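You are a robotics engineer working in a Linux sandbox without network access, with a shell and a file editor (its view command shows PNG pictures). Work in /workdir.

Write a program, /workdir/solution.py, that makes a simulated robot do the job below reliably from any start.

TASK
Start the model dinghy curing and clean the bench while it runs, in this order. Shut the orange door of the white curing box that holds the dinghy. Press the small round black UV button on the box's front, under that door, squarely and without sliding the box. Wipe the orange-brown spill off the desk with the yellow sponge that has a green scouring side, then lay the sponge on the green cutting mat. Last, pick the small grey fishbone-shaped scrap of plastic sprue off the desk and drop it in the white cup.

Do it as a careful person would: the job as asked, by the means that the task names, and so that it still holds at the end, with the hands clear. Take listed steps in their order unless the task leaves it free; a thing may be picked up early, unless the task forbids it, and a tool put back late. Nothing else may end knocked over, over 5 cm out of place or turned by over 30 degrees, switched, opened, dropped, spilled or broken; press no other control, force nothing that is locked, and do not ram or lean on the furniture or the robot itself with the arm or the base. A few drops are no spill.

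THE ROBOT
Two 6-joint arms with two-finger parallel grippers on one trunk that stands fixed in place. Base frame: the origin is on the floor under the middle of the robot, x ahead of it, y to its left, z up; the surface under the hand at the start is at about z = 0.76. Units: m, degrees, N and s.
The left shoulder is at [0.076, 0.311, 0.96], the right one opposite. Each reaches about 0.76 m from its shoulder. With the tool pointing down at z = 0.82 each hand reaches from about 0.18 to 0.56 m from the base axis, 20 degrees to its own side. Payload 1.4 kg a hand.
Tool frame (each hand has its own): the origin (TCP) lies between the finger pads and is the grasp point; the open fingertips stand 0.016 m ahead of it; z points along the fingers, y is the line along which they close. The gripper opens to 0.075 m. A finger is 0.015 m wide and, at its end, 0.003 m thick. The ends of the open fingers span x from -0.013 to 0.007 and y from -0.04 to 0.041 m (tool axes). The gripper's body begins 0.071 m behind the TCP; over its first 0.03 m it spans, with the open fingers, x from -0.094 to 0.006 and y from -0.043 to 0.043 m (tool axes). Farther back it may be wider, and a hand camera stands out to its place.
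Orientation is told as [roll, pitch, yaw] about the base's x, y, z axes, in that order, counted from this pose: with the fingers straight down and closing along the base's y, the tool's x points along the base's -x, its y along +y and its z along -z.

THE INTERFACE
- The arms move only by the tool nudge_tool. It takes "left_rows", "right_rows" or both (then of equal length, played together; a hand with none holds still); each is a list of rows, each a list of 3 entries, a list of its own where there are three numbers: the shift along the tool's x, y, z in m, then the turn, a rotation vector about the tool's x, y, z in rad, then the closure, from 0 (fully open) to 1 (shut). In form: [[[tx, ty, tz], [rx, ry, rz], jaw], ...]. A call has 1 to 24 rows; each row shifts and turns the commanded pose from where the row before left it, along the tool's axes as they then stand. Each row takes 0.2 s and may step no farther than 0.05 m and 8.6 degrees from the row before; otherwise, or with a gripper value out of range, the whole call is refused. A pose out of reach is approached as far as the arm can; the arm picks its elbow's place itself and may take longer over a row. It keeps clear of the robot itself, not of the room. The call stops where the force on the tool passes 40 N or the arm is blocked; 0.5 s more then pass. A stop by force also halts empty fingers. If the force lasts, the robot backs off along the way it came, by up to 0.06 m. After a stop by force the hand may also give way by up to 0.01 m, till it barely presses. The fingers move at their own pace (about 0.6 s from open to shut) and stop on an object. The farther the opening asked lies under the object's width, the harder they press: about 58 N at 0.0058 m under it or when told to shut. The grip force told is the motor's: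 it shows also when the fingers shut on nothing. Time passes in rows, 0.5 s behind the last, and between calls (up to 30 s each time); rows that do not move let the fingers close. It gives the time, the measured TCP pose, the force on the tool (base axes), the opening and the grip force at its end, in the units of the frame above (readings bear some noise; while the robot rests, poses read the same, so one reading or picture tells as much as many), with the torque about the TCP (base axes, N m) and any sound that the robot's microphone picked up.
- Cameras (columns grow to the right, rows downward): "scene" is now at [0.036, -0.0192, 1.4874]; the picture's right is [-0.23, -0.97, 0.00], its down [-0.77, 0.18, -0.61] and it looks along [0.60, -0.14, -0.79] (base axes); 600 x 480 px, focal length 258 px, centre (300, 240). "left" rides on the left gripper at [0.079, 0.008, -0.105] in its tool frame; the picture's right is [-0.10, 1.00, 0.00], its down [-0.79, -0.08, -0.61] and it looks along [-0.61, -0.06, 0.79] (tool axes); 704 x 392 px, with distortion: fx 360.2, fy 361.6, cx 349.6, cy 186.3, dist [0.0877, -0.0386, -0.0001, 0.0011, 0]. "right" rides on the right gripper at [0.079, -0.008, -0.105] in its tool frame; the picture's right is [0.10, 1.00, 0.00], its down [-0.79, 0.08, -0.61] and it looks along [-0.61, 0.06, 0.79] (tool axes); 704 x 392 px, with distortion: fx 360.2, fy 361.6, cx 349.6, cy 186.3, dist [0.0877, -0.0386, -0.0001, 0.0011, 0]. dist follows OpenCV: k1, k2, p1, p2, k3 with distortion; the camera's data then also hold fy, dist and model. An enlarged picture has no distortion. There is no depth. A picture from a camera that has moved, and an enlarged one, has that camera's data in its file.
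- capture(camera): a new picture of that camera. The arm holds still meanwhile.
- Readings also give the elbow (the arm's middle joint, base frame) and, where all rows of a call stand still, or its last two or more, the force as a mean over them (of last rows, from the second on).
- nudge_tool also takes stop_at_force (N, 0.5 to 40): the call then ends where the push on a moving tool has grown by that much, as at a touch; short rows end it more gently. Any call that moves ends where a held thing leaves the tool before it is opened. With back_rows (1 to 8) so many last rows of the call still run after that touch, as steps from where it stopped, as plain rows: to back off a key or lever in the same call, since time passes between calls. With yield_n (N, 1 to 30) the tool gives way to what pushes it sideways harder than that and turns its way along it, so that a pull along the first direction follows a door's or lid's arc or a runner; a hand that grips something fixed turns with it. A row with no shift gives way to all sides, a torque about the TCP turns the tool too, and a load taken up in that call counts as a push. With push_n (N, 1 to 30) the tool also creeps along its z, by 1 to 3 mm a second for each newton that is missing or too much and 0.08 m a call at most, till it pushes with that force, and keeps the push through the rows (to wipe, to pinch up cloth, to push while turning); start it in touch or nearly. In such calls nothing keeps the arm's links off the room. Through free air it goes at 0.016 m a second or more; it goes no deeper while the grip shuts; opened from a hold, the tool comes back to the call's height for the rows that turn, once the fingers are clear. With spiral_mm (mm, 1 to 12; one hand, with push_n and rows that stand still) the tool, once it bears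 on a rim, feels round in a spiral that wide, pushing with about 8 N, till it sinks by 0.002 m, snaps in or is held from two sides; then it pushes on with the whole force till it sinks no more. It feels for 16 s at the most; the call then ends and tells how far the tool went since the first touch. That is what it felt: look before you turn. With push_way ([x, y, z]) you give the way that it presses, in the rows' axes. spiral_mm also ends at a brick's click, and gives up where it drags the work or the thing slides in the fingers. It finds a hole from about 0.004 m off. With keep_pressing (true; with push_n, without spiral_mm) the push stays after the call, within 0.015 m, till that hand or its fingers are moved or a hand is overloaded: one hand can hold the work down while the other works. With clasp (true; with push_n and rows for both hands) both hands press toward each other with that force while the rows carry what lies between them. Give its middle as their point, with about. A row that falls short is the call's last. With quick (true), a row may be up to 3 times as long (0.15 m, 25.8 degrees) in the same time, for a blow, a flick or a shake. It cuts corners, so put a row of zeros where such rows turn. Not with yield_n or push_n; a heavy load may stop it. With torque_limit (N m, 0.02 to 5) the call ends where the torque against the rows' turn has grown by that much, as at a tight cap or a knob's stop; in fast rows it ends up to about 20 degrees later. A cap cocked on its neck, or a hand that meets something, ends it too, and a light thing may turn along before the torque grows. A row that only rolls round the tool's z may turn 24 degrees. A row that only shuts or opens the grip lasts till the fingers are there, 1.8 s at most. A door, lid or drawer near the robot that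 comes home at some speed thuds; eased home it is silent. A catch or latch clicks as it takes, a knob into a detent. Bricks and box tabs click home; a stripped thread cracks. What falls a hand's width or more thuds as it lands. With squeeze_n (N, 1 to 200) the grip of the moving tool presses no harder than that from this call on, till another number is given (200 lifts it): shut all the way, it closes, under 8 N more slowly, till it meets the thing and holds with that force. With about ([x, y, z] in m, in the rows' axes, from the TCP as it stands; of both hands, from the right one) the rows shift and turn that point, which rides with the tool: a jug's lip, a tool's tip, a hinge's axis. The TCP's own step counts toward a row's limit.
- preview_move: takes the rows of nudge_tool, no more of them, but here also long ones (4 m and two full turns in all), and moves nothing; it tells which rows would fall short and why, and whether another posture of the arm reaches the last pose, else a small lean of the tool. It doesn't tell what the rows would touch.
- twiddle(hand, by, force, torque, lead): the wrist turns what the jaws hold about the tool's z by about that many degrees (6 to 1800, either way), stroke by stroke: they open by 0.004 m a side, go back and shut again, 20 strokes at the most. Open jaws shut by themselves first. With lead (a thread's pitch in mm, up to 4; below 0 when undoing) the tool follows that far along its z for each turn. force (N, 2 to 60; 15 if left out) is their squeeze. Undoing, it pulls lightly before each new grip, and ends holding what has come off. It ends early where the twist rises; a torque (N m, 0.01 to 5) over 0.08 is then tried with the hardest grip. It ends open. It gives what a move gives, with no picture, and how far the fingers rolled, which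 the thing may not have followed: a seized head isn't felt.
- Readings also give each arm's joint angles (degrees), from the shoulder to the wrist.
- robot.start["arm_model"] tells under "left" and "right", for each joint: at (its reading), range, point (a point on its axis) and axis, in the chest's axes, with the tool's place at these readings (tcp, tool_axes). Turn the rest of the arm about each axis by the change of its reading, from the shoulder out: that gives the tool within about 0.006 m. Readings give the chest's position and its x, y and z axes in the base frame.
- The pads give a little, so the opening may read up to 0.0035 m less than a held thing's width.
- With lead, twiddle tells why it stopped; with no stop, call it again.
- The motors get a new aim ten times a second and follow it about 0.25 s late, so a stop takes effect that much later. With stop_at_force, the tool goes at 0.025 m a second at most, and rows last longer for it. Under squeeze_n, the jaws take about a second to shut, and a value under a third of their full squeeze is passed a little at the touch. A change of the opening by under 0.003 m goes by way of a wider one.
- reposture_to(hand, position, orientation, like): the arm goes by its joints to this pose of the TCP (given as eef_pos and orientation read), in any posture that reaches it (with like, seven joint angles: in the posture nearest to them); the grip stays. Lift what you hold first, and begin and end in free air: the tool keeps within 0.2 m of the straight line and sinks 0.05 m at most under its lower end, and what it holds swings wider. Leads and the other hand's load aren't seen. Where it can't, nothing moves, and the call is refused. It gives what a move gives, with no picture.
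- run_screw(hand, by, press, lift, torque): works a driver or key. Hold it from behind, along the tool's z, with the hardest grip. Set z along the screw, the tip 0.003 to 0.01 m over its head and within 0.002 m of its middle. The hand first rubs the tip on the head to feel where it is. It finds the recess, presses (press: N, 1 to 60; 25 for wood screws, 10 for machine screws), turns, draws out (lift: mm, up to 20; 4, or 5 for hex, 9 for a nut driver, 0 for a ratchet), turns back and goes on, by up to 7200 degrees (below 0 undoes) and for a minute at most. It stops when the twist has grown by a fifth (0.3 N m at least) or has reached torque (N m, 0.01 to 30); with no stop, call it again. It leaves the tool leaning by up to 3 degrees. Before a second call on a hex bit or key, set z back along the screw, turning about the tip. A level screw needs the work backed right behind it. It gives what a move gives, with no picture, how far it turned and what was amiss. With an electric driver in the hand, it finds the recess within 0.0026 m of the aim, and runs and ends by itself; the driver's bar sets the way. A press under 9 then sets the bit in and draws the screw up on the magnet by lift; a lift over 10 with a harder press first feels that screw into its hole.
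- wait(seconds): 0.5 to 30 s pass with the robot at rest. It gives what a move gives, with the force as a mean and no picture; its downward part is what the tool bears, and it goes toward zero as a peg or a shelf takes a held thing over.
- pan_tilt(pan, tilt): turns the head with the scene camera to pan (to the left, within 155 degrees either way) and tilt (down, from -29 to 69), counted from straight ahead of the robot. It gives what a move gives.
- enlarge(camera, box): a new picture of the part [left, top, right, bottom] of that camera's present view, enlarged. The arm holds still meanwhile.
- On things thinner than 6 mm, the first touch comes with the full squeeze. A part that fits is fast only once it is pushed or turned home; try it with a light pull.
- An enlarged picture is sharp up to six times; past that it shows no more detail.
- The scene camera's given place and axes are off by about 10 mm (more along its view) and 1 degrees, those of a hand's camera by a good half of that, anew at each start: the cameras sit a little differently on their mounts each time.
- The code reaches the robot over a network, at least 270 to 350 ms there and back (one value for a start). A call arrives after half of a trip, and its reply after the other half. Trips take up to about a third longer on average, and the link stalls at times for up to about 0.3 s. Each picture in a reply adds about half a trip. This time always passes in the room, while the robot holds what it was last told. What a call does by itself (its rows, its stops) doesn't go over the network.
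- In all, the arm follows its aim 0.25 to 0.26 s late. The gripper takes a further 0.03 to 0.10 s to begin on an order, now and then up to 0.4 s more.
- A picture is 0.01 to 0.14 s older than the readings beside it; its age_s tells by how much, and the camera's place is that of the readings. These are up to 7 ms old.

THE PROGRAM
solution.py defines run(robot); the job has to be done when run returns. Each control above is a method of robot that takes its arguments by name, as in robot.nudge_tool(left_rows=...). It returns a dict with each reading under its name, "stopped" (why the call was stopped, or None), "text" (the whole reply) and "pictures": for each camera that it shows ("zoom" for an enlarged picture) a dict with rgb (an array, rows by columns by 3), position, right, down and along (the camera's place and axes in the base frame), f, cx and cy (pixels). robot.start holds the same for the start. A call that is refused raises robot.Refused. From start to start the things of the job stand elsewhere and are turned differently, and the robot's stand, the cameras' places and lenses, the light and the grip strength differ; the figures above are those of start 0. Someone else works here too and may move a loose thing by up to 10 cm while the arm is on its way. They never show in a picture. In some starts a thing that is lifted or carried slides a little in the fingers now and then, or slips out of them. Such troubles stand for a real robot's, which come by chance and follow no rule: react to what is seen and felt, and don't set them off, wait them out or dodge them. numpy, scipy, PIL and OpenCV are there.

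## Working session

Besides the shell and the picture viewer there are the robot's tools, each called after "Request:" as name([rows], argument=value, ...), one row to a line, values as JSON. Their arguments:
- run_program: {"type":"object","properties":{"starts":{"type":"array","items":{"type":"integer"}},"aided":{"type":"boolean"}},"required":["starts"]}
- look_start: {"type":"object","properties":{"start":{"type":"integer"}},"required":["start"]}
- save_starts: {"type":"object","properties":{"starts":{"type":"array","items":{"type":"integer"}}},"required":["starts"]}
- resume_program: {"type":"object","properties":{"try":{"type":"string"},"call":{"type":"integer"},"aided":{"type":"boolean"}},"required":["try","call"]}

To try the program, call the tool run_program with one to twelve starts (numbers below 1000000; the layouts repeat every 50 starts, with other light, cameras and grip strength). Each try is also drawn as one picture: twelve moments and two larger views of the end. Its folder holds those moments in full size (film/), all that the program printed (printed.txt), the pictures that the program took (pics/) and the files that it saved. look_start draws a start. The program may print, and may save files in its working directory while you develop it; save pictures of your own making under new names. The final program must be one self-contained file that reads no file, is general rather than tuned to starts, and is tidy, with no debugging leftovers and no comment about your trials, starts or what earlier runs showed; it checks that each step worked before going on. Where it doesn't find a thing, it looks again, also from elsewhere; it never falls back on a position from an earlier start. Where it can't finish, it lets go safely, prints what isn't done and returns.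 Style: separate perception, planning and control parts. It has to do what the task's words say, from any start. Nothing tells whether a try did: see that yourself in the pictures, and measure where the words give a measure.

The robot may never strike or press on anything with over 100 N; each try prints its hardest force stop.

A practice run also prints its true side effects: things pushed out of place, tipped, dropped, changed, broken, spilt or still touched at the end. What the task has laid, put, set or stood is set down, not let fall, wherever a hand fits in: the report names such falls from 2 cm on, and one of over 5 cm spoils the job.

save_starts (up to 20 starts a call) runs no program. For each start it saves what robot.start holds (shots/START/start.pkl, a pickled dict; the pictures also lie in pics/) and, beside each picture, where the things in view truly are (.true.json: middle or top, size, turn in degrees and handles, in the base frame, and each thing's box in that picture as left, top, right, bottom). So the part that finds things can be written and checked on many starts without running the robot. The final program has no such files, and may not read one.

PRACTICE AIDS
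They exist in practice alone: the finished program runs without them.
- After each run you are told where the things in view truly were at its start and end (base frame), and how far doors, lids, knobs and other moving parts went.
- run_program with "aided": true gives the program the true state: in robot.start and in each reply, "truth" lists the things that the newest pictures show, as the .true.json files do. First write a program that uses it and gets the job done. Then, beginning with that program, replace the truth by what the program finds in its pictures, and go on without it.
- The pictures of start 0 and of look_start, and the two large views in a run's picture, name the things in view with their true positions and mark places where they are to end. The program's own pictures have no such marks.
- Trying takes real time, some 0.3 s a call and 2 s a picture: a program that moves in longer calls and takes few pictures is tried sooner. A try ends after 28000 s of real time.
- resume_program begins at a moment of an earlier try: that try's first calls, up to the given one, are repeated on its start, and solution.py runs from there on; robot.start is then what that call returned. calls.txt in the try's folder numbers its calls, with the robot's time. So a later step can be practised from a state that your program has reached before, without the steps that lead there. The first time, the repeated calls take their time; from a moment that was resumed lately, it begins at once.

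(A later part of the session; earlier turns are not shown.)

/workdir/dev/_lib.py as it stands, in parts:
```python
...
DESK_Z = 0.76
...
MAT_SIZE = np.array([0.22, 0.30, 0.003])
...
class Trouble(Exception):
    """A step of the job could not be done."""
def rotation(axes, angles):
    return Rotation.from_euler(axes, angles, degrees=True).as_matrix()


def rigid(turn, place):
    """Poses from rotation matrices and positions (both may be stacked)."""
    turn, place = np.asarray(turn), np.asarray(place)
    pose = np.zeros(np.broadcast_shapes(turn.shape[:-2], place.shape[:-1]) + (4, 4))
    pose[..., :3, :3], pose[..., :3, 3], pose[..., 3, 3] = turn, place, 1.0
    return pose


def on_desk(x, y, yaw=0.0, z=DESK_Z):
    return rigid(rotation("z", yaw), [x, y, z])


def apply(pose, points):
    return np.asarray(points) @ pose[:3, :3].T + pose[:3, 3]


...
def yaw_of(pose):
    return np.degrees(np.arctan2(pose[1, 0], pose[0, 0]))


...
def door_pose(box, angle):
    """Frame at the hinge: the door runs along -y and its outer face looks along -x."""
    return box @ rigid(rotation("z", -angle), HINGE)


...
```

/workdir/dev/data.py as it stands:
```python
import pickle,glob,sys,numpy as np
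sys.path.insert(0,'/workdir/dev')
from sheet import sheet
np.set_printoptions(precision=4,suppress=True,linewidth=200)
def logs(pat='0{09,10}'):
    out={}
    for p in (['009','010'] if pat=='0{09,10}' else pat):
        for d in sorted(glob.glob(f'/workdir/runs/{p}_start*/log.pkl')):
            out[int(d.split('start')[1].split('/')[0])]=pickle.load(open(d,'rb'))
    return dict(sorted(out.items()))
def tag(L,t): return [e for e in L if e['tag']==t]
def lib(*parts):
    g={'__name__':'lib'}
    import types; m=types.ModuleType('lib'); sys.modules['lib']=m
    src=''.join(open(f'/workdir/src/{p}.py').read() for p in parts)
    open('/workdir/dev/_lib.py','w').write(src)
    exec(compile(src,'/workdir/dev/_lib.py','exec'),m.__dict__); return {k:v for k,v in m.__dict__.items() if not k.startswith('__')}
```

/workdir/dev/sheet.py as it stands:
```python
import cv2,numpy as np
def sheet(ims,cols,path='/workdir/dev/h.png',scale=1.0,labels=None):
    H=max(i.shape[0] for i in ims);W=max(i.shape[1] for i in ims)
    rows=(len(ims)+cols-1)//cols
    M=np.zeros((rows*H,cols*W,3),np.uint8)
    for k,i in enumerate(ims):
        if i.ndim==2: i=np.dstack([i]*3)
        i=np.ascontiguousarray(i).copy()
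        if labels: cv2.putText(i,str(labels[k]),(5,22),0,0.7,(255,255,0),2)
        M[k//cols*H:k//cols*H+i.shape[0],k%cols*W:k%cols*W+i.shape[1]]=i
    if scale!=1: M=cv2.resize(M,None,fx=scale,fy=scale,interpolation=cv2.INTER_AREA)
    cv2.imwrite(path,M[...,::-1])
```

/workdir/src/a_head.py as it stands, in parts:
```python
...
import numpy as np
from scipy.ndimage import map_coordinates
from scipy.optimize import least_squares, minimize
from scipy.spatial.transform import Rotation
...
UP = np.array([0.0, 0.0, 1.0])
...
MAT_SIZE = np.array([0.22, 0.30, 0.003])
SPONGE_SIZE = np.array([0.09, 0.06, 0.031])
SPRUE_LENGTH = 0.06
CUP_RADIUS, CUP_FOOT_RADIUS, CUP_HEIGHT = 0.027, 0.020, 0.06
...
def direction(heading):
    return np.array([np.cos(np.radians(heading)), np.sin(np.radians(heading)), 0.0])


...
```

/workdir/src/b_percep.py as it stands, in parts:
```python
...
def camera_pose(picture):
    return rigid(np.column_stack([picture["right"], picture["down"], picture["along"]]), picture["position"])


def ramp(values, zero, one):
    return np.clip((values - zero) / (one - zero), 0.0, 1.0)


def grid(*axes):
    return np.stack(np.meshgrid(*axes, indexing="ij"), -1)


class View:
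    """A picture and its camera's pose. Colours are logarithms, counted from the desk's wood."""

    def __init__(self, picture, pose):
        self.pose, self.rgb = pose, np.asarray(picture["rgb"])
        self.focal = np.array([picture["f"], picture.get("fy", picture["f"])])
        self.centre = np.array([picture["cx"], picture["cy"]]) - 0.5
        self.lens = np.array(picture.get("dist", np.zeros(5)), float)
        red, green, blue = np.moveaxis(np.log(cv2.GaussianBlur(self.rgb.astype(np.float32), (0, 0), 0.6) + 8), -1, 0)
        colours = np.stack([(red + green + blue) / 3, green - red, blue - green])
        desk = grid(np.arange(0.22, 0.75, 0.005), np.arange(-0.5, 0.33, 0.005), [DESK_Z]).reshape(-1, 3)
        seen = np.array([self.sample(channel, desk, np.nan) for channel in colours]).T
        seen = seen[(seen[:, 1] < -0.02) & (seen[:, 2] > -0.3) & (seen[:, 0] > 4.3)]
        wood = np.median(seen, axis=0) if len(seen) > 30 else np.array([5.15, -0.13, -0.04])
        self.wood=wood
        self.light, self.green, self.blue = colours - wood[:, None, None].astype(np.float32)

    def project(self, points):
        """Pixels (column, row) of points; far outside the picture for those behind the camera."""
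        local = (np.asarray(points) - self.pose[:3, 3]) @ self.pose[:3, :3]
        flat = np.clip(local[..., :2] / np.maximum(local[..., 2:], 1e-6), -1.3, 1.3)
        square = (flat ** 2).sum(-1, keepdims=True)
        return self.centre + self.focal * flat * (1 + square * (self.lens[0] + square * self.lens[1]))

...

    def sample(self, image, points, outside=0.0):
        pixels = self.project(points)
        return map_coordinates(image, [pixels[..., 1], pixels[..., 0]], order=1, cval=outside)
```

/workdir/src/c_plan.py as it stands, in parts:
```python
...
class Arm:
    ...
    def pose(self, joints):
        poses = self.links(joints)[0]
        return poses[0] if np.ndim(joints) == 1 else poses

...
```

View /workdir/dev/h.png

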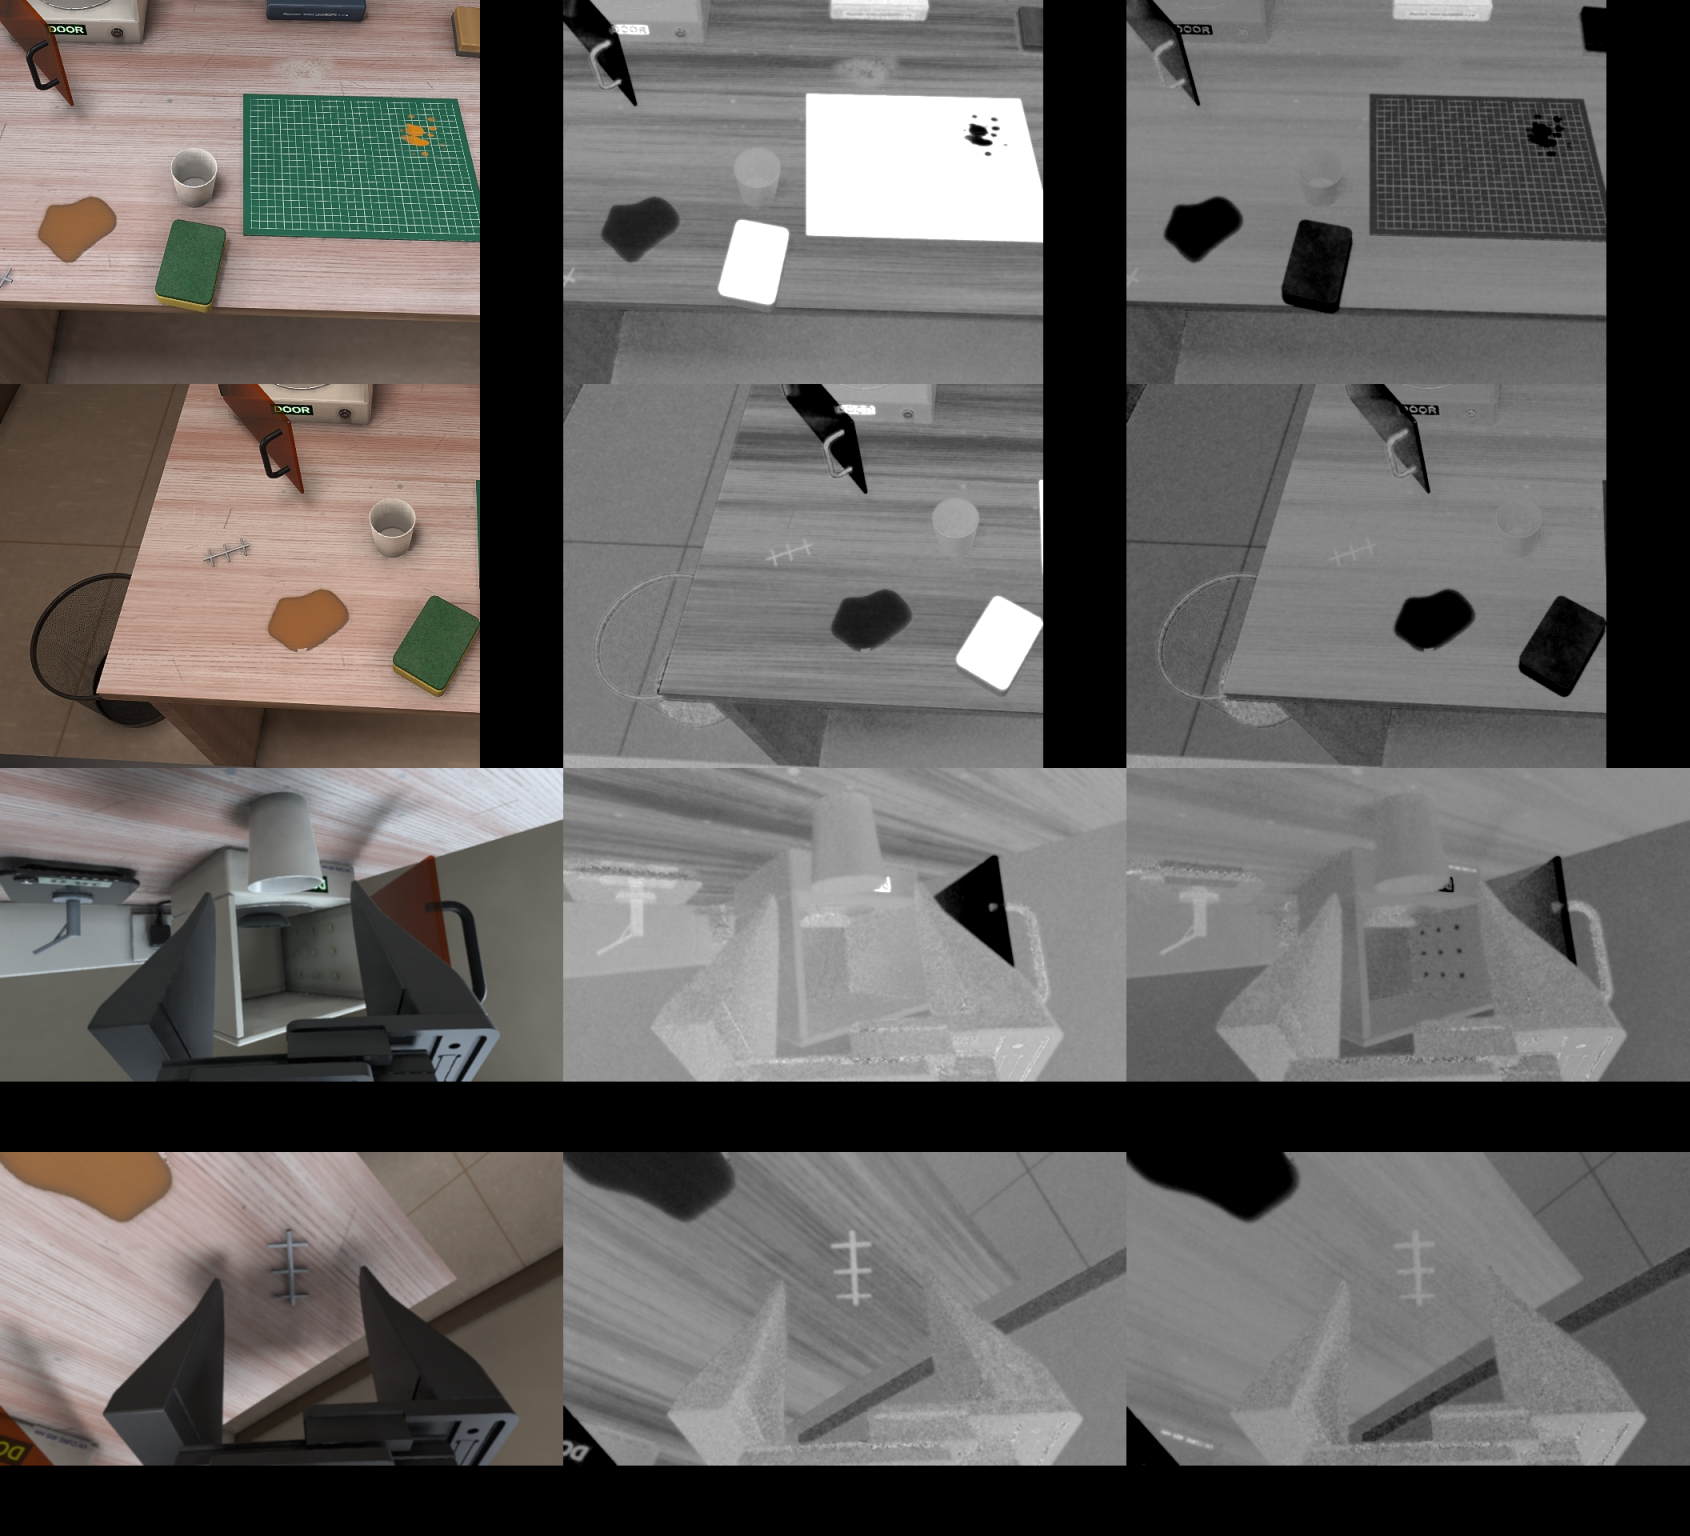

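```bash
cd /workdir; python3 - <<'E'
s=open('src/b_percep.py').read()
s=s.replace("        self.wood=wood\n","")
s=s.replace('''    def sample(self, image, points, outside=0.0):
        pixels = self.project(points)
        return map_coordinates(image, [pixels[..., 1], pixels[..., 0]], order=1, cval=outside)
''','''    def sample(self, image, points, outside=0.0):
        return pick(image, self.project(points), outside)
''')
s=s.replace('''class View:''','''def pick(image, pixels, outside=0.0):
    """Values of an image at an array of pixels (two axes, then column and row)."""
    return cv2.remap(np.asarray(image, np.float32), np.asarray(pixels, np.float32), None, cv2.INTER_LINEAR,
                     borderMode=cv2.BORDER_CONSTANT, borderValue=outside)


def meet_level(camera, rays, height):
    """Where rays of a camera meet the level plane at that height."""
    way = rays @ camera[:3, :3].T
    return camera[:3, 3] + way * ((height - camera[2, 3]) / np.minimum(way[..., 2:], -1e-3))


def largest_patch(mask):
    count, labels, stats, _ = cv2.connectedComponentsWithStats(mask.astype(np.uint8))
    return labels == 1 + np.argmax(stats[1:, cv2.CC_STAT_AREA]) if count > 1 else mask.astype(bool)


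class View:''')
s=s.replace('''[DESK_Z]).reshape(-1, 3)
        seen = np.array([self.sample(channel, desk, np.nan) for channel in colours]).T
''','''[DESK_Z])[:, :, 0]
        seen = np.array([self.sample(channel, desk).ravel() for channel in colours]).T
''')
s+='''

# ---- The mat, and calibration on it -----------------------------------------

def mat_outline(view):
    """Rays to points on the mat's edge, where it borders on bare wood."""
    teal = (view.green > 0.3) & (view.green + 1.5 * view.blue > 0.15) & (view.blue < 0.08)
    teal = cv2.morphologyEx(teal.astype(np.uint8), cv2.MORPH_CLOSE, np.ones((3, 3), np.uint8))
    patch = largest_patch(cv2.morphologyEx(teal, cv2.MORPH_OPEN, np.ones((3, 3), np.uint8)))
    if patch.sum() < 1500:
        raise Trouble("the mat is not to be seen")
    contours, _ = cv2.findContours(patch.astype(np.uint8), cv2.RETR_EXTERNAL, cv2.CHAIN_APPROX_NONE)
    edge = max(contours, key=len)[:, 0].astype(float)
    along = np.roll(edge, -5, 0) - np.roll(edge, 5, 0)
    outward = np.c_[-along[:, 1], along[:, 0]] / np.maximum(np.linalg.norm(along, axis=1, keepdims=True), 1)
    steps = np.arange(-3.5, 3.6, 0.5)
    across = edge[:, None] + steps[:, None] * outward[:, None]
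    red = pick(view.rgb[..., 0], across)
    rise = np.clip(np.diff(red), 0, None) ** 2
    middle = rise @ (steps[1:] - 0.25) / (rise.sum(1) + 1e-6)
    green, blue, light = (pick(image, across, 9.0)[:, -1] for image in (view.green, view.blue, view.light))
    on_wood = (np.abs(green) < 0.15) & (np.abs(blue) < 0.15) & (np.abs(light) < 0.45)
    if on_wood.sum() < 100:
        raise Trouble("the mat's edge is not to be seen")
    return view.rays((edge + middle[:, None] * outward)[on_wood][::3])


def mat_misfit(rays, camera, mat):
    """How far outside the mat's outline each ray passes."""
    local = np.linalg.inv(mat) @ camera
    return np.minimum(*((np.abs(meet_level(local, rays, height)[:, :2]) - MAT_SIZE[:2] / 2).max(1)
                        for height in (0.0, MAT_SIZE[2])))


def fit(misfit, spread):
    """Unknowns, each expected within its spread of zero, that bring most of the misfits (m) to zero."""
    unknowns = np.zeros(len(spread))
    for tolerance in (0.02, 0.004, 0.001):
        def residuals(change):
            scaled = misfit((unknowns + change) * spread) / tolerance
            return np.r_[np.sign(scaled) * np.sqrt(np.log1p(scaled ** 2)) * 12 / np.sqrt(len(scaled)),
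                         unknowns + change]
        unknowns = unknowns + least_squares(residuals, np.zeros(len(spread)), max_nfev=30).x
    return unknowns * spread, np.median(np.abs(misfit(unknowns * spread)))


def rough_mat(view):
    points = meet_level(view.pose, mat_outline(view), DESK_Z)
    (x, y), sides, angle = cv2.minAreaRect(points[:, :2].astype(np.float32))
    return on_desk(x, y, (angle + 90.0 * (sides[0] > sides[1]) + 90.0) % 180.0 - 90.0)


def calibrate_head(view, mat):
    """The camera's true pose within its told one, and the mat's pose."""
    def poses(unknowns):
        return (rigid(rotation("xyz", unknowns[:3]), unknowns[3:6]), mat @ on_desk(*unknowns[6:], z=0.0))

    def misfit(unknowns):
        correction, moved_mat = poses(unknowns)
        return mat_misfit(rays, view.pose @ correction, moved_mat)

    rays = mat_outline(view)
    unknowns, error = fit(misfit, np.array([1.0, 1.0, 1.0, 0.01, 0.01, 0.02, 0.2, 0.2, 20.0]))
    if error > 0.0015:
        raise Trouble("the green patch is not shaped like the mat")
    return poses(unknowns)
'''
open('src/b_percep.py','w').write(s)
E
cat > dev/p2.py <<'E'
import sys,time; sys.path.insert(0,'/workdir/dev')
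from data import *
globals().update(lib('a_head','b_percep'))
D=logs(); H={}
for s,L in D.items():
    t=time.time()
    w=tag(L,'wide')[0]; v=View(w['pic'],camera_pose(w['pic'])); m0=rough_mat(v)
    e=tag(L,'mat')[0]; v=View(e['pic'],camera_pose(e['pic']))
    C,m=calibrate_head(v,m0); H[s]=(C,m)
    T=e['T']['work mat']['centre']; r=mat_outline(v)
    print(s,'rough',((m0[:2,3]-T[:2])*1e3).round(0),round(yaw_of(m0),1),'fine',((m[:2,3]-T[:2])*1e3).round(0),round(yaw_of(m),1),'C',Rotation.from_matrix(C[:3,:3]).as_rotvec(degrees=True).round(1),(C[:3,3]*1e3).round(0),len(r),(np.percentile(abs(mat_misfit(r,v.pose@C,m)),[50,90])*1e3).round(2),round(time.time()-t,2), np.abs(camera_pose(e['pic'])-camera_pose(w['pic'])).max().round(4))
pickle.dump(H,open('/workdir/dev/heads.pkl','wb'))
E
python3 dev/p2.py
```

```text
50 rough [ 2. -1.] -0.3 fine [ 6. -6.] -0.2 C [ 0.2  0.2 -0.2] [-0. -0. -1.] 440 [0.1  0.24] 0.09 0.0
51 rough [4. 8.] 1.2 fine [ 9. 12.] 1.0 C [ 0.4 -0.2  0.1] [0. 1. 5.] 443 [0.08 0.26] 0.06 0.0
52 rough [-0. -7.] 0.6 fine [ 0. -3.] 0.4 C [ 0.1 -0.4  0.3] [  0.  -2. -12.] 459 [0.1  0.22] 0.05 0.0
53 rough [19. 22.] -0.5 fine [14. 10.] 0.0 C [-0.3  1.  -0.7] [-0.  3. 17.] 461 [0.08 0.23] 0.06 0.0
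54 rough [-2.  6.] -0.4 fine [7. 0.] -0.4 C [ 0.5  0.1 -0.1] [ -0.  -2. -10.] 456 [0.09 0.21] 0.05 0.0
55 rough [6. 6.] -0.0 fine [ 6. -3.] 0.2 C [-0.1  0.5 -0.3] [-0. -1. -7.] 435 [0.11 0.26] 0.05 0.0
56 rough [  3. -21.] -0.3 fine [ 12. -10.] -0.7 C [ 0.7 -0.6  0.4] [0. 0. 1.] 463 [0.1  0.24] 0.06 0.0
57 rough [19. 12.] 0.1 fine [11.  6.] 0.5 C [-0.6  0.7 -0.5] [-0.  3. 15.] 482 [0.08 0.2 ] 0.06 0.0
58 rough [ 20. -27.] 0.1 fine [ 11. -15.] -0.1 C [-0.2 -0.5  0.3] [ 0.  2. 10.] 443 [0.1  0.26] 0.05 0.0
59 rough [  2. -18.] 0.1 fine [-5. -8.] -0.1 C [-0.3 -0.4  0.3] [0. 0. 2.] 462 [0.1  0.24] 0.05 0.0001
60 rough [ 19. -16.] -0.0 fine [ 7. -5.] -0.3 C [-0.5 -0.7  0.5] [  0.  -2. -12.] 460 [0.11 0.22] 0.05 0.0
61 rough [ 11. -14.] 0.7 fine [8. 1.] 0.3 C [ 0.1 -1.   0.7] [  0.  -2. -11.] 463 [0.11 0.25] 0.05 0.0
62 rough [12. -9.] -0.3 fine [ 8. -0.] -0.5 C [-0.1 -0.5  0.4] [ 0. -1. -6.] 485 [0.11 0.26] 0.06 0.0
63 rough [ 9. -7.] -1.1 fine [ 3. -4.] -0.9 C [-0.2  0.3 -0.2] [ 0.  5. 27.] 480 [0.11 0.28] 0.06 0.0
64 rough [  8. -13.] -0.1 fine [14. -5.] -0.4 C [ 0.5 -0.3  0.2] [0. 1. 5.] 463 [0.1  0.26] 0.06 0.0
65 rough [-19.  12.] -1.1 fine [-5. -0.] -1.0 C [ 0.7  0.5 -0.3] [ -0.  -3. -18.] 457 [0.12 0.29] 0.06 0.0
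```

```bash
cd /workdir; cat > dev/p3.py <<'E'
import sys,time; sys.path.insert(0,'/workdir/dev')
from data import *
globals().update(lib('a_head','b_percep'))
D=logs(); H=pickle.load(open('/workdir/dev/heads.pkl','rb'))
def rgbs(v,P): return np.dstack([v.sample(v.rgb[...,k],P) for k in range(3)]).astype(np.uint8)
def ticks(im,step):
    im=im.copy(); im[::step,::4]=(0,255,255); im[::4,::step]=(0,255,255); return im
ims=[]
for s in (52,55):
    L=D[s]; C,m=H[s]; T=L[-1]['T']; G=m@np.linalg.inv(on_desk(*T['work mat']['centre'][:2]))
    p=T['curing box door']['pivot']; box=G@on_desk(p[0]+.003,p[1]-.101)
    e=tag(L,'box')[0]; v=View(e['pic'],camera_pose(e['pic'])@C)
    P=grid([0],np.arange(.12,-.12,-.0004),np.arange(.2,-.02,-.0004))[0].transpose(1,0,2)
    ims.append(ticks(rgbs(v,apply(box,P)),50))
    P=grid([0],np.arange(.02,-.22,-.0004),np.arange(.2,-.02,-.0004))[0].transpose(1,0,2)
    if s==52: ims.append(ticks(rgbs(v,apply(door_pose(box,50),P)),50))
    e=tag(L,'left')[0]; v=View(e['pic'],camera_pose(e['pic'])@C)
    P=grid(np.arange(.04,-.04,-.0002),np.arange(.04,-.04,-.0002),[0.002])[:,:,0]
    ims.append(ticks(rgbs(v,apply(G@on_desk(*T['scrap sprue']['centre'][:2],T['scrap sprue']['yaw']),P)),50))
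    if s==55:
        e=tag(L,'mid')[0]; v=View(e['pic'],camera_pose(e['pic'])@C)
        P=grid(np.arange(.06,-.06,-.0003),np.arange(.06,-.06,-.0003),[0.031])[:,:,0]
        c=np.array(T['sponge']['corners'])[:,:2]; ee=max([c[1]-c[0],c[2]-c[1]],key=np.linalg.norm)
        ims.append(ticks(rgbs(v,apply(G@on_desk(*T['sponge']['centre'][:2],np.degrees(np.arctan2(ee[1],ee[0]))),P)),50))
        print(T['sponge'],T['scrap sprue'],T['mixing cup'])
sheet(ims,3)
E
python3 dev/p3.py
```

```text
{'name': 'sponge', 'centre': [0.482, 0.068, 0.776], 'corners': [[0.52, 0.106, 0.763], [0.462, 0.118, 0.763], [0.443, 0.03, 0.777], [0.502, 0.018, 0.763]], 'top_z': 0.792} {'name': 'scrap sprue', 'centre': [0.435, 0.275, 0.762], 'size': [0.06, 0.026, 0.004], 'yaw': -142.0, 'tilt': 2, 'foot_top_z': [0.76, 0.764]} {'name': 'mixing cup', 'centre': [0.648, 0.001, 0.79], 'size': [0.056, 0.053, 0.06], 'yaw': 165.0, 'tilt': 0, 'foot_top_z': [0.76, 0.82]}
```

View /workdir/dev/h.png

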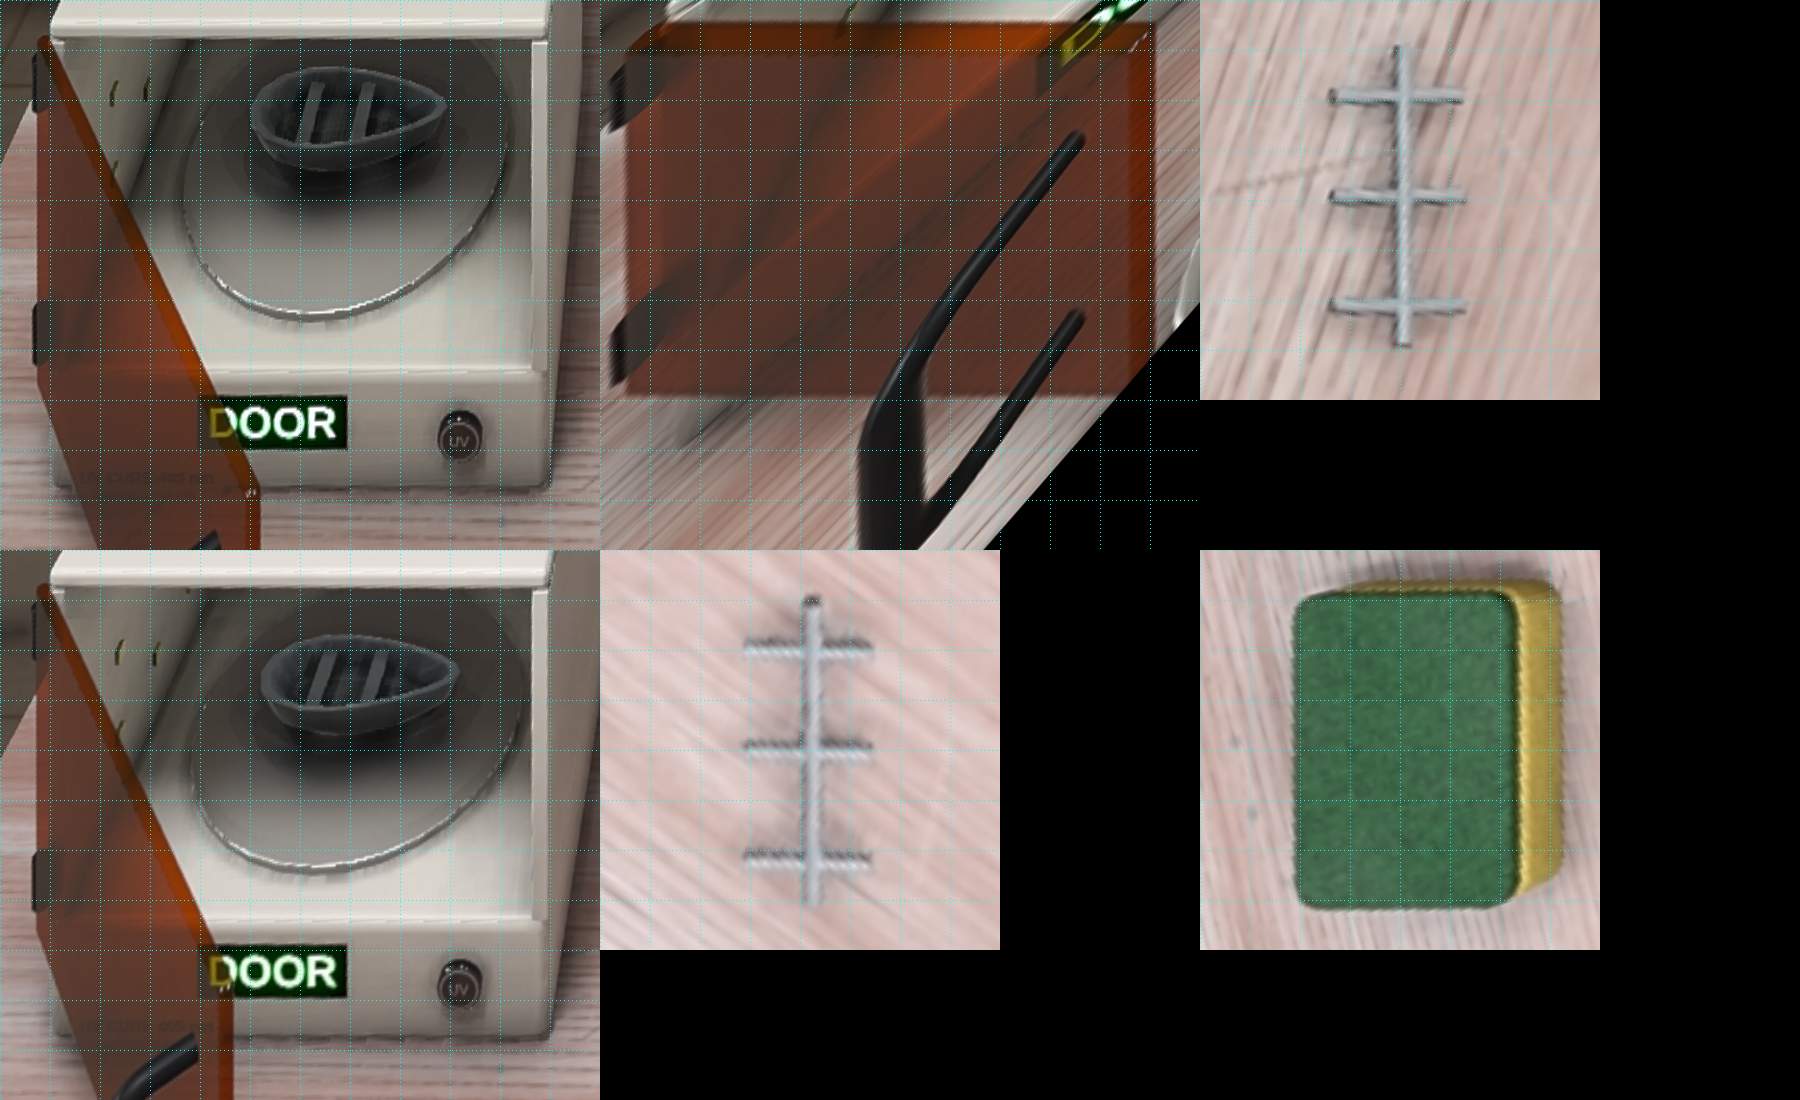

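```bash
cd /workdir; cat >> src/b_percep.py <<'E'


# ---- Things, found by laying probe points of their shape over the picture -----

def placed(points, places):
    """Points of a thing's frame, for each of the places (x, y, z, yaw)."""
    cos, sin = np.cos(np.radians(places[:, 3:])), np.sin(np.radians(places[:, 3:]))
    x, y, z = np.asarray(points).T
    return np.stack([cos * x - sin * y, sin * x + cos * y, z + 0 * cos], -1) + places[:, None, :3]


def spots(around, reach, step):
    """A square grid of points on the desk."""
    offsets = np.arange(-reach, reach + step / 2, step)
    return grid(around[0] + offsets, around[1] + offsets, [DESK_Z])[:, :, 0]


def turned_places(points, yaws):
    return np.c_[np.repeat(points, len(yaws), 0), np.tile(yaws, len(points))]


def best_place(view, score, places, step, turn_step, depth_step=0.0):
    """The pose that scores best, and its score: first among the places, then on ever finer grids.

    With a depth_step the thing may also lie nearer to the camera or farther, as its size tells.
    """
    if not len(places):
        return None, -np.inf
    scores = np.concatenate([score(places[first:first + 2000]) for first in range(0, len(places), 2000)])
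    place = places[np.argmax(scores)]
    sight = place[:3] - view.pose[:3, 3]
    axes = np.array([[step, 0, 0, 0], [0, step, 0, 0], [0, 0, 0, turn_step],
                     [*(depth_step * sight / np.linalg.norm(sight)), 0]])
    axes = axes[np.abs(axes).sum(1) > 0]
    moves = grid(*[np.arange(-2, 3)] * len(axes)).reshape(-1, len(axes)) @ axes
    moves = moves[np.argsort(np.linalg.norm(moves * [1, 1, 1, 0.001], axis=1))]
    for scale in (1.0, 0.5, 0.5, 0.25, 0.12):
        scores = score(place + scale * moves)
        place = place + scale * moves[np.argmax(scores)]
    return on_desk(place[0], place[1], place[3], place[2]), scores.max()


def contrast(view, image, inside, outside, places):
    """By how much the image is brighter at each inside probe than at its outside partner."""
    return np.nan_to_num(view.sample(image, placed(inside, places), np.nan)
                         - view.sample(image, placed(outside, places), np.nan))


def rectangle_probes(half, margin):
    """Points along the sides of a rectangle that is grown by margin; the corners are left out."""
    along = np.linspace(-0.75, 0.75, 7)
    return np.array([point for sign in (-1, 1) for part in along
                     for point in ([sign * (half[0] + margin), part * half[1], 0.0],
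                                   [part * half[0], sign * (half[1] + margin), 0.0])])


def find_sponge(view, around, reach, near=False):
    """The sponge, by the outline of its green side."""
    green = ramp(view.green, 0.2, 0.45) * ramp(view.green + 1.5 * view.blue, 0.3, 0.15) * ramp(view.blue, -0.1, -0.2)
    margins, top = (0.0008, 0.002, 0.005), SPONGE_SIZE[2] * UP
    inside, outside = (np.vstack([rectangle_probes(SPONGE_SIZE / 2, sign * margin) + top for margin in margins])
                       for sign in (-1, 1))

    def greenness(points, places):
        return np.minimum(*(view.sample(green, placed(points - drop * UP, places), np.nan)
                            for drop in (0.0, SCOURER_THICKNESS)))

    def score(places):
        return np.nan_to_num(greenness(inside, places) - greenness(outside, places)).mean(1)

    points = spots(around, reach, 0.005)
    points = points[view.sample(green, points + top) > 0.5]
    pose, value = best_place(view, score, turned_places(points, np.arange(-90, 90, 10)), 0.003, 5.0, 0.005 * near)
    return pose if value > 0.45 else None


def find_sprue(view, around, reach, near=False):
    """The sprue: a spine and three ribs that are bluer than the wood on both their sides."""
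    cool = np.clip(view.green + view.blue, -0.1, 0.3)
    spine = [(x, 0.0, 0.002) for x in (-0.027, -0.016, -0.011, -0.006, 0.006, 0.01, 0.014, 0.027)]
    ribs = [(x, y, 0.002) for x in (-0.021, 0.0, 0.021) for y in (-0.011, -0.006, 0.006, 0.011)]
    bones = np.array(spine + ribs)
    aside = np.array([(0.0, 0.004, 0.0)] * len(spine) + [(0.004, 0.0, 0.0)] * len(ribs))

    def score(places):
        on, left, right = (view.sample(cool, placed(bones + side * aside, places)) for side in (0, -1, 1))
        ridge = on - np.maximum(left, right)
        return (np.minimum(ridge, 0.06) + 0.3 * ridge).mean(1)

    points = spots(around, reach, 0.0015)
    level = view.sample(cool, points + 0.002 * UP)
    bare = cv2.blur(view.sample((np.abs(view.green) < 0.2) & (view.light > -0.6), points), (21, 21)) > 0.7
    stands_out = np.where(bare, cv2.blur(level, (3, 3)) - cv2.blur(level, (13, 13)), -1.0)
    points = points.reshape(-1, 3)[np.argsort(-stands_out.ravel())[:1200]]
    pose, value = best_place(view, score, turned_places(points, np.arange(-90, 90, 5)), 0.001, 2.0, 0.004 * near)
    return pose if value > 0.03 else None


def cup_probes(elevation):
    """Points on the cup's outline and rim with their outward normals, seen along +x from above."""
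    sight = np.array([np.cos(elevation), 0.0, -np.sin(elevation)])
    rim = np.array([direction(angle) for angle in np.arange(0, 360, 15)])
    foot = np.array([direction(angle) for angle in np.arange(120, 241, 20)])
    heights = np.linspace(0.08, 0.8, 6)
    walls = [(0.0, side * (CUP_FOOT_RADIUS + part * (CUP_RADIUS - CUP_FOOT_RADIUS)), part * CUP_HEIGHT)
             for side in (-1, 1) for part in heights]
    points = np.vstack([CUP_RADIUS * rim + CUP_HEIGHT * UP, CUP_FOOT_RADIUS * foot, walls])
    tangents = np.vstack([np.cross(UP, rim), np.cross(UP, foot), [-UP] * len(heights), [UP] * len(heights)])
    normals = np.cross(sight, tangents)
    against_cup = np.r_[rim[:, 0] < -0.3, np.zeros(len(foot) + len(walls), bool)]
    return points, normals / np.linalg.norm(normals, axis=1, keepdims=True), against_cup


def find_cup(view, around, reach, near=False):
    """The cup: an even grey shape with sharp edges and a bright rim."""
    eye = view.pose[:3, 3]
    grey = ramp(view.green, 0.0, 0.05) * ramp(view.green, 0.3, 0.22) * ramp(view.light, -1.1, -0.8)
    points = spots(around, reach, 0.003)
    points = points[cv2.blur(view.sample(grey, points + 0.045 * UP), (7, 7)) > 0.5]
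    if not len(points):
        return None
    sight = np.median(points, axis=0) + 0.04 * UP - eye
    edge, normals, against_cup = cup_probes(np.arctan2(-sight[2], np.hypot(*sight[:2])))
    body = np.array([(0.0, y, z) for y in (-0.016, 0.0, 0.016) for z in (0.012, 0.03, 0.048)])

    def score(places):
        places = np.c_[places[:, :3], np.degrees(np.arctan2(places[:, 1] - eye[1], places[:, 0] - eye[0]))]
        total = 0.0
        for margin in (0.0008, 0.002):
            inside, outside = edge - margin * normals, edge + margin * normals
            shade = np.minimum(np.abs(contrast(view, view.light, inside, outside, places)) / 0.2, 1.0)
            tint = np.clip(contrast(view, view.green, inside, outside, places) / 0.08, -1.0, 1.0)
            total += shade.mean(1) / 4 + tint[:, ~against_cup].mean(1) / 4
        return total * view.sample(grey, placed(body, places)).mean(1)

    pose, value = best_place(view, score, turned_places(points, [0.0]), 0.002, 0.0, 0.005 * near)
    return pose if value > 0.3 else None
E
python3 - <<'E'
s=open('/workdir/src/a_head.py').read()
s=s.replace("SPONGE_SIZE = np.array([0.09, 0.06, 0.031])","SPONGE_SIZE, SCOURER_THICKNESS = np.array([0.092, 0.062, 0.032]), 0.006")
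s=s.replace("from scipy.ndimage import map_coordinates\n","").replace("least_squares, minimize","least_squares")
open('/workdir/src/a_head.py','w').write(s)
E
cat >> dev/data.py <<'E'
def truth(g,T,m=None):
    on_desk=g['on_desk']; G=np.eye(4) if m is None else m@np.linalg.inv(on_desk(*T['work mat']['centre'][:2]))
    c=np.array(T['sponge']['corners'])[:,:2]; ee=max([c[1]-c[0],c[2]-c[1]],key=np.linalg.norm); p=T['curing box door']['pivot']
    return dict(sponge=G@on_desk(*T['sponge']['centre'][:2],np.degrees(np.arctan2(ee[1],ee[0]))),sprue=G@on_desk(*T['scrap sprue']['centre'][:2],T['scrap sprue']['yaw']),
      cup=G@on_desk(*T['mixing cup']['centre'][:2]),box=G@on_desk(p[0]+.003,p[1]-.101))
def spy(g):
    f=g['best_place']; vals=[]
    def w(*a,**k):
        r=f(*a,**k); vals.append(r[1]); return r
    sys.modules['lib'].best_place=w; return vals
def diff(g,p,t):
    if p is None: return 'None'.ljust(22)
    return '%5.1f %5.1f %5.1f %4.0f'%(*((p-t)[:3,3]*1e3),(g['yaw_of'](p)-g['yaw_of'](t)+90)%180-90)
E
cat > dev/p4.py <<'E'
import sys,time; sys.path.insert(0,'/workdir/dev')
from data import *
g=lib('a_head','b_percep'); globals().update(g); vals=spy(g)
D=logs(); H=pickle.load(open('/workdir/dev/heads.pkl','rb'))
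for s,L in D.items():
    C,m=H[s]; out=''
    for n,t,f in (('sponge','mid',find_sponge),('sprue','left',find_sprue),('cup','mid',find_cup),('cup','left',find_cup)):
        e=tag(L,t)[0]; v=View(e['pic'],camera_pose(e['pic'])@C); T=truth(g,e['T'],m); t0=time.time(); vals.append(np.nan)
        p=f(v,[0.45,0.0],0.4); out+=f'| {n} {diff(g,p,T[n])} {vals[-1]:.3f} {time.time()-t0:.1f}s'
    print(s,out)
E
python3 dev/p4.py
```

```text
50 | sponge  -0.6   0.6   0.0    1 0.925 0.2s| sprue   0.7   1.9   0.0    0 0.082 0.3s| cup   2.9   0.2   0.0    0 0.420 0.2s| cup   2.4  -0.8   0.0    0 0.413 0.1s
51 | sponge  -1.1   0.1   0.0   -1 0.906 0.1s| sprue  -1.3   1.5   0.0   -0 0.094 0.3s| cup   1.1  -0.1   0.0   -1 0.388 0.2s| cup   1.1   0.2   0.0   -1 0.391 0.1s
52 | sponge  -1.0   0.1   0.0    0 0.905 0.2s| sprue   0.1   0.5   0.0    1 0.099 0.2s| cup   1.7   1.0   0.0   -0 0.396 0.2s| cup   1.7   1.5   0.0   -0 0.413 0.2s
53 | sponge  -1.3   0.3   0.0    0 0.953 0.2s| sprue   0.4   0.3   0.0    1 0.082 0.3s| cup   2.4   0.4   0.0   -0 0.457 0.2s| cup   2.8   0.6   0.0   -0 0.442 0.2s
54 | sponge  -1.4   0.4   0.0   -1 0.948 0.1s| sprue  -0.7   1.5   0.0    1 0.086 0.3s| cup   1.9  -1.9   0.0    0 0.484 0.2s| cup None                   0.280 0.2s
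55 | sponge  -0.5   0.1   0.0    0 0.919 0.2s| sprue  -0.6   2.7   0.0   -1 0.092 0.3s| cup   2.9   0.1   0.0   -0 0.443 0.2s| cup   0.9  -1.1   0.0   -0 0.433 0.1s
56 | sponge  -0.6   0.3   0.0   -0 0.940 0.2s| sprue  -1.2   2.6   0.0   -0 0.102 0.3s| cup   2.6   0.4   0.0    1 0.447 0.2s| cup   2.6   0.9   0.0    1 0.440 0.2s
57 | sponge  -1.0   0.4   0.0   -1 0.939 0.1s| sprue  -0.8   2.1   0.0    0 0.088 0.3s| cup   2.9  -0.1   0.0   -0 0.499 0.2s| cup   2.1   2.6   0.0   -0 0.335 0.2s
58 | sponge  -0.9   0.2   0.0   -0 0.948 0.2s| sprue  -1.2   1.6   0.0   -0 0.097 0.3s| cup   3.0   1.0   0.0    0 0.420 0.2s| cup   3.0   1.0   0.0    0 0.415 0.2s
59 | sponge  -1.0   0.1   0.0   -0 0.931 0.2s| sprue   1.1   1.6   0.0    1 0.089 0.2s| cup   1.5   0.3   0.0    0 0.453 0.2s| cup   1.2   0.3   0.0    0 0.428 0.1s
60 | sponge  -1.1   0.4   0.0    1 0.929 0.1s| sprue  -0.1   0.7   0.0    1 0.085 0.3s| cup   1.2   0.2   0.0    0 0.450 0.2s| cup   1.2  -0.0   0.0    0 0.442 0.2s
61 | sponge  -0.7   0.7   0.0    0 0.931 0.2s| sprue  -1.0   2.8   0.0    0 0.099 0.3s| cup   2.0   1.2   0.0   -0 0.504 0.2s| cup None                   0.264 0.1s
62 | sponge  -0.7   0.5   0.0    0 0.864 0.2s| sprue  -0.5   0.7   0.0   -0 0.083 0.2s| cup   2.2   0.5   0.0    1 0.533 0.2s| cup None                   0.270 0.2s
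63 | sponge  -1.1   0.1   0.0   -0 0.898 0.2s| sprue  -0.4   2.2   0.0   -0 0.090 0.3s| cup   1.0  -0.3   0.0    1 0.454 0.2s| cup   1.3   0.2   0.0    1 0.465 0.1s
64 | sponge  -0.5   0.7   0.0    0 0.907 0.2s| sprue  -1.2   1.2   0.0   -0 0.092 0.3s| cup   2.7   0.5   0.0    0 0.475 0.2s| cup None                   0.228 0.2s
65 | sponge  -1.2  -0.2   0.0    0 0.873 0.2s| sprue  -0.2   0.6   0.0    1 0.087 0.3s| cup 246.2 -201.6   0.0    1 0.445 0.2s| cup   1.2   0.6   0.0    1 0.387 0.2s
```

```bash
cd /workdir; cat > dev/p5.py <<'E'
import sys,time; sys.path.insert(0,'/workdir/dev')
from data import *
g=lib('a_head','b_percep'); globals().update(g); vals=spy(g)
D=logs(); H=pickle.load(open('/workdir/dev/heads.pkl','rb'))
ims=[]
for s in (51,54,57,65):
    L=D[s];C,m=H[s]
    e=tag(L,'mid')[0]; v=View(e['pic'],camera_pose(e['pic'])@C); T=truth(g,e['T'],m)
    c=T['cup'][:3,3]; d=c+0.04*UP-v.pose[:3,3]
    edge,n,_=cup_probes(np.arctan2(-d[2],np.hypot(*d[:2])))
    P=placed(edge,np.r_[c,np.degrees(np.arctan2(d[1],d[0]))][None])[0]; uv=v.project(P); u0,v0=(uv.mean(0)-45).astype(int)
    im=cv2.resize(v.rgb[v0:v0+90,u0:u0+90],None,fx=5,fy=5,interpolation=cv2.INTER_CUBIC)
    for u in (uv-[u0,v0]+.5)*5: cv2.circle(im,tuple(int(x) for x in u),2,(255,0,0),-1)
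    ims.append(im)
sheet(ims,4)
E
python3 dev/p5.py
```

```text
(no output)
```

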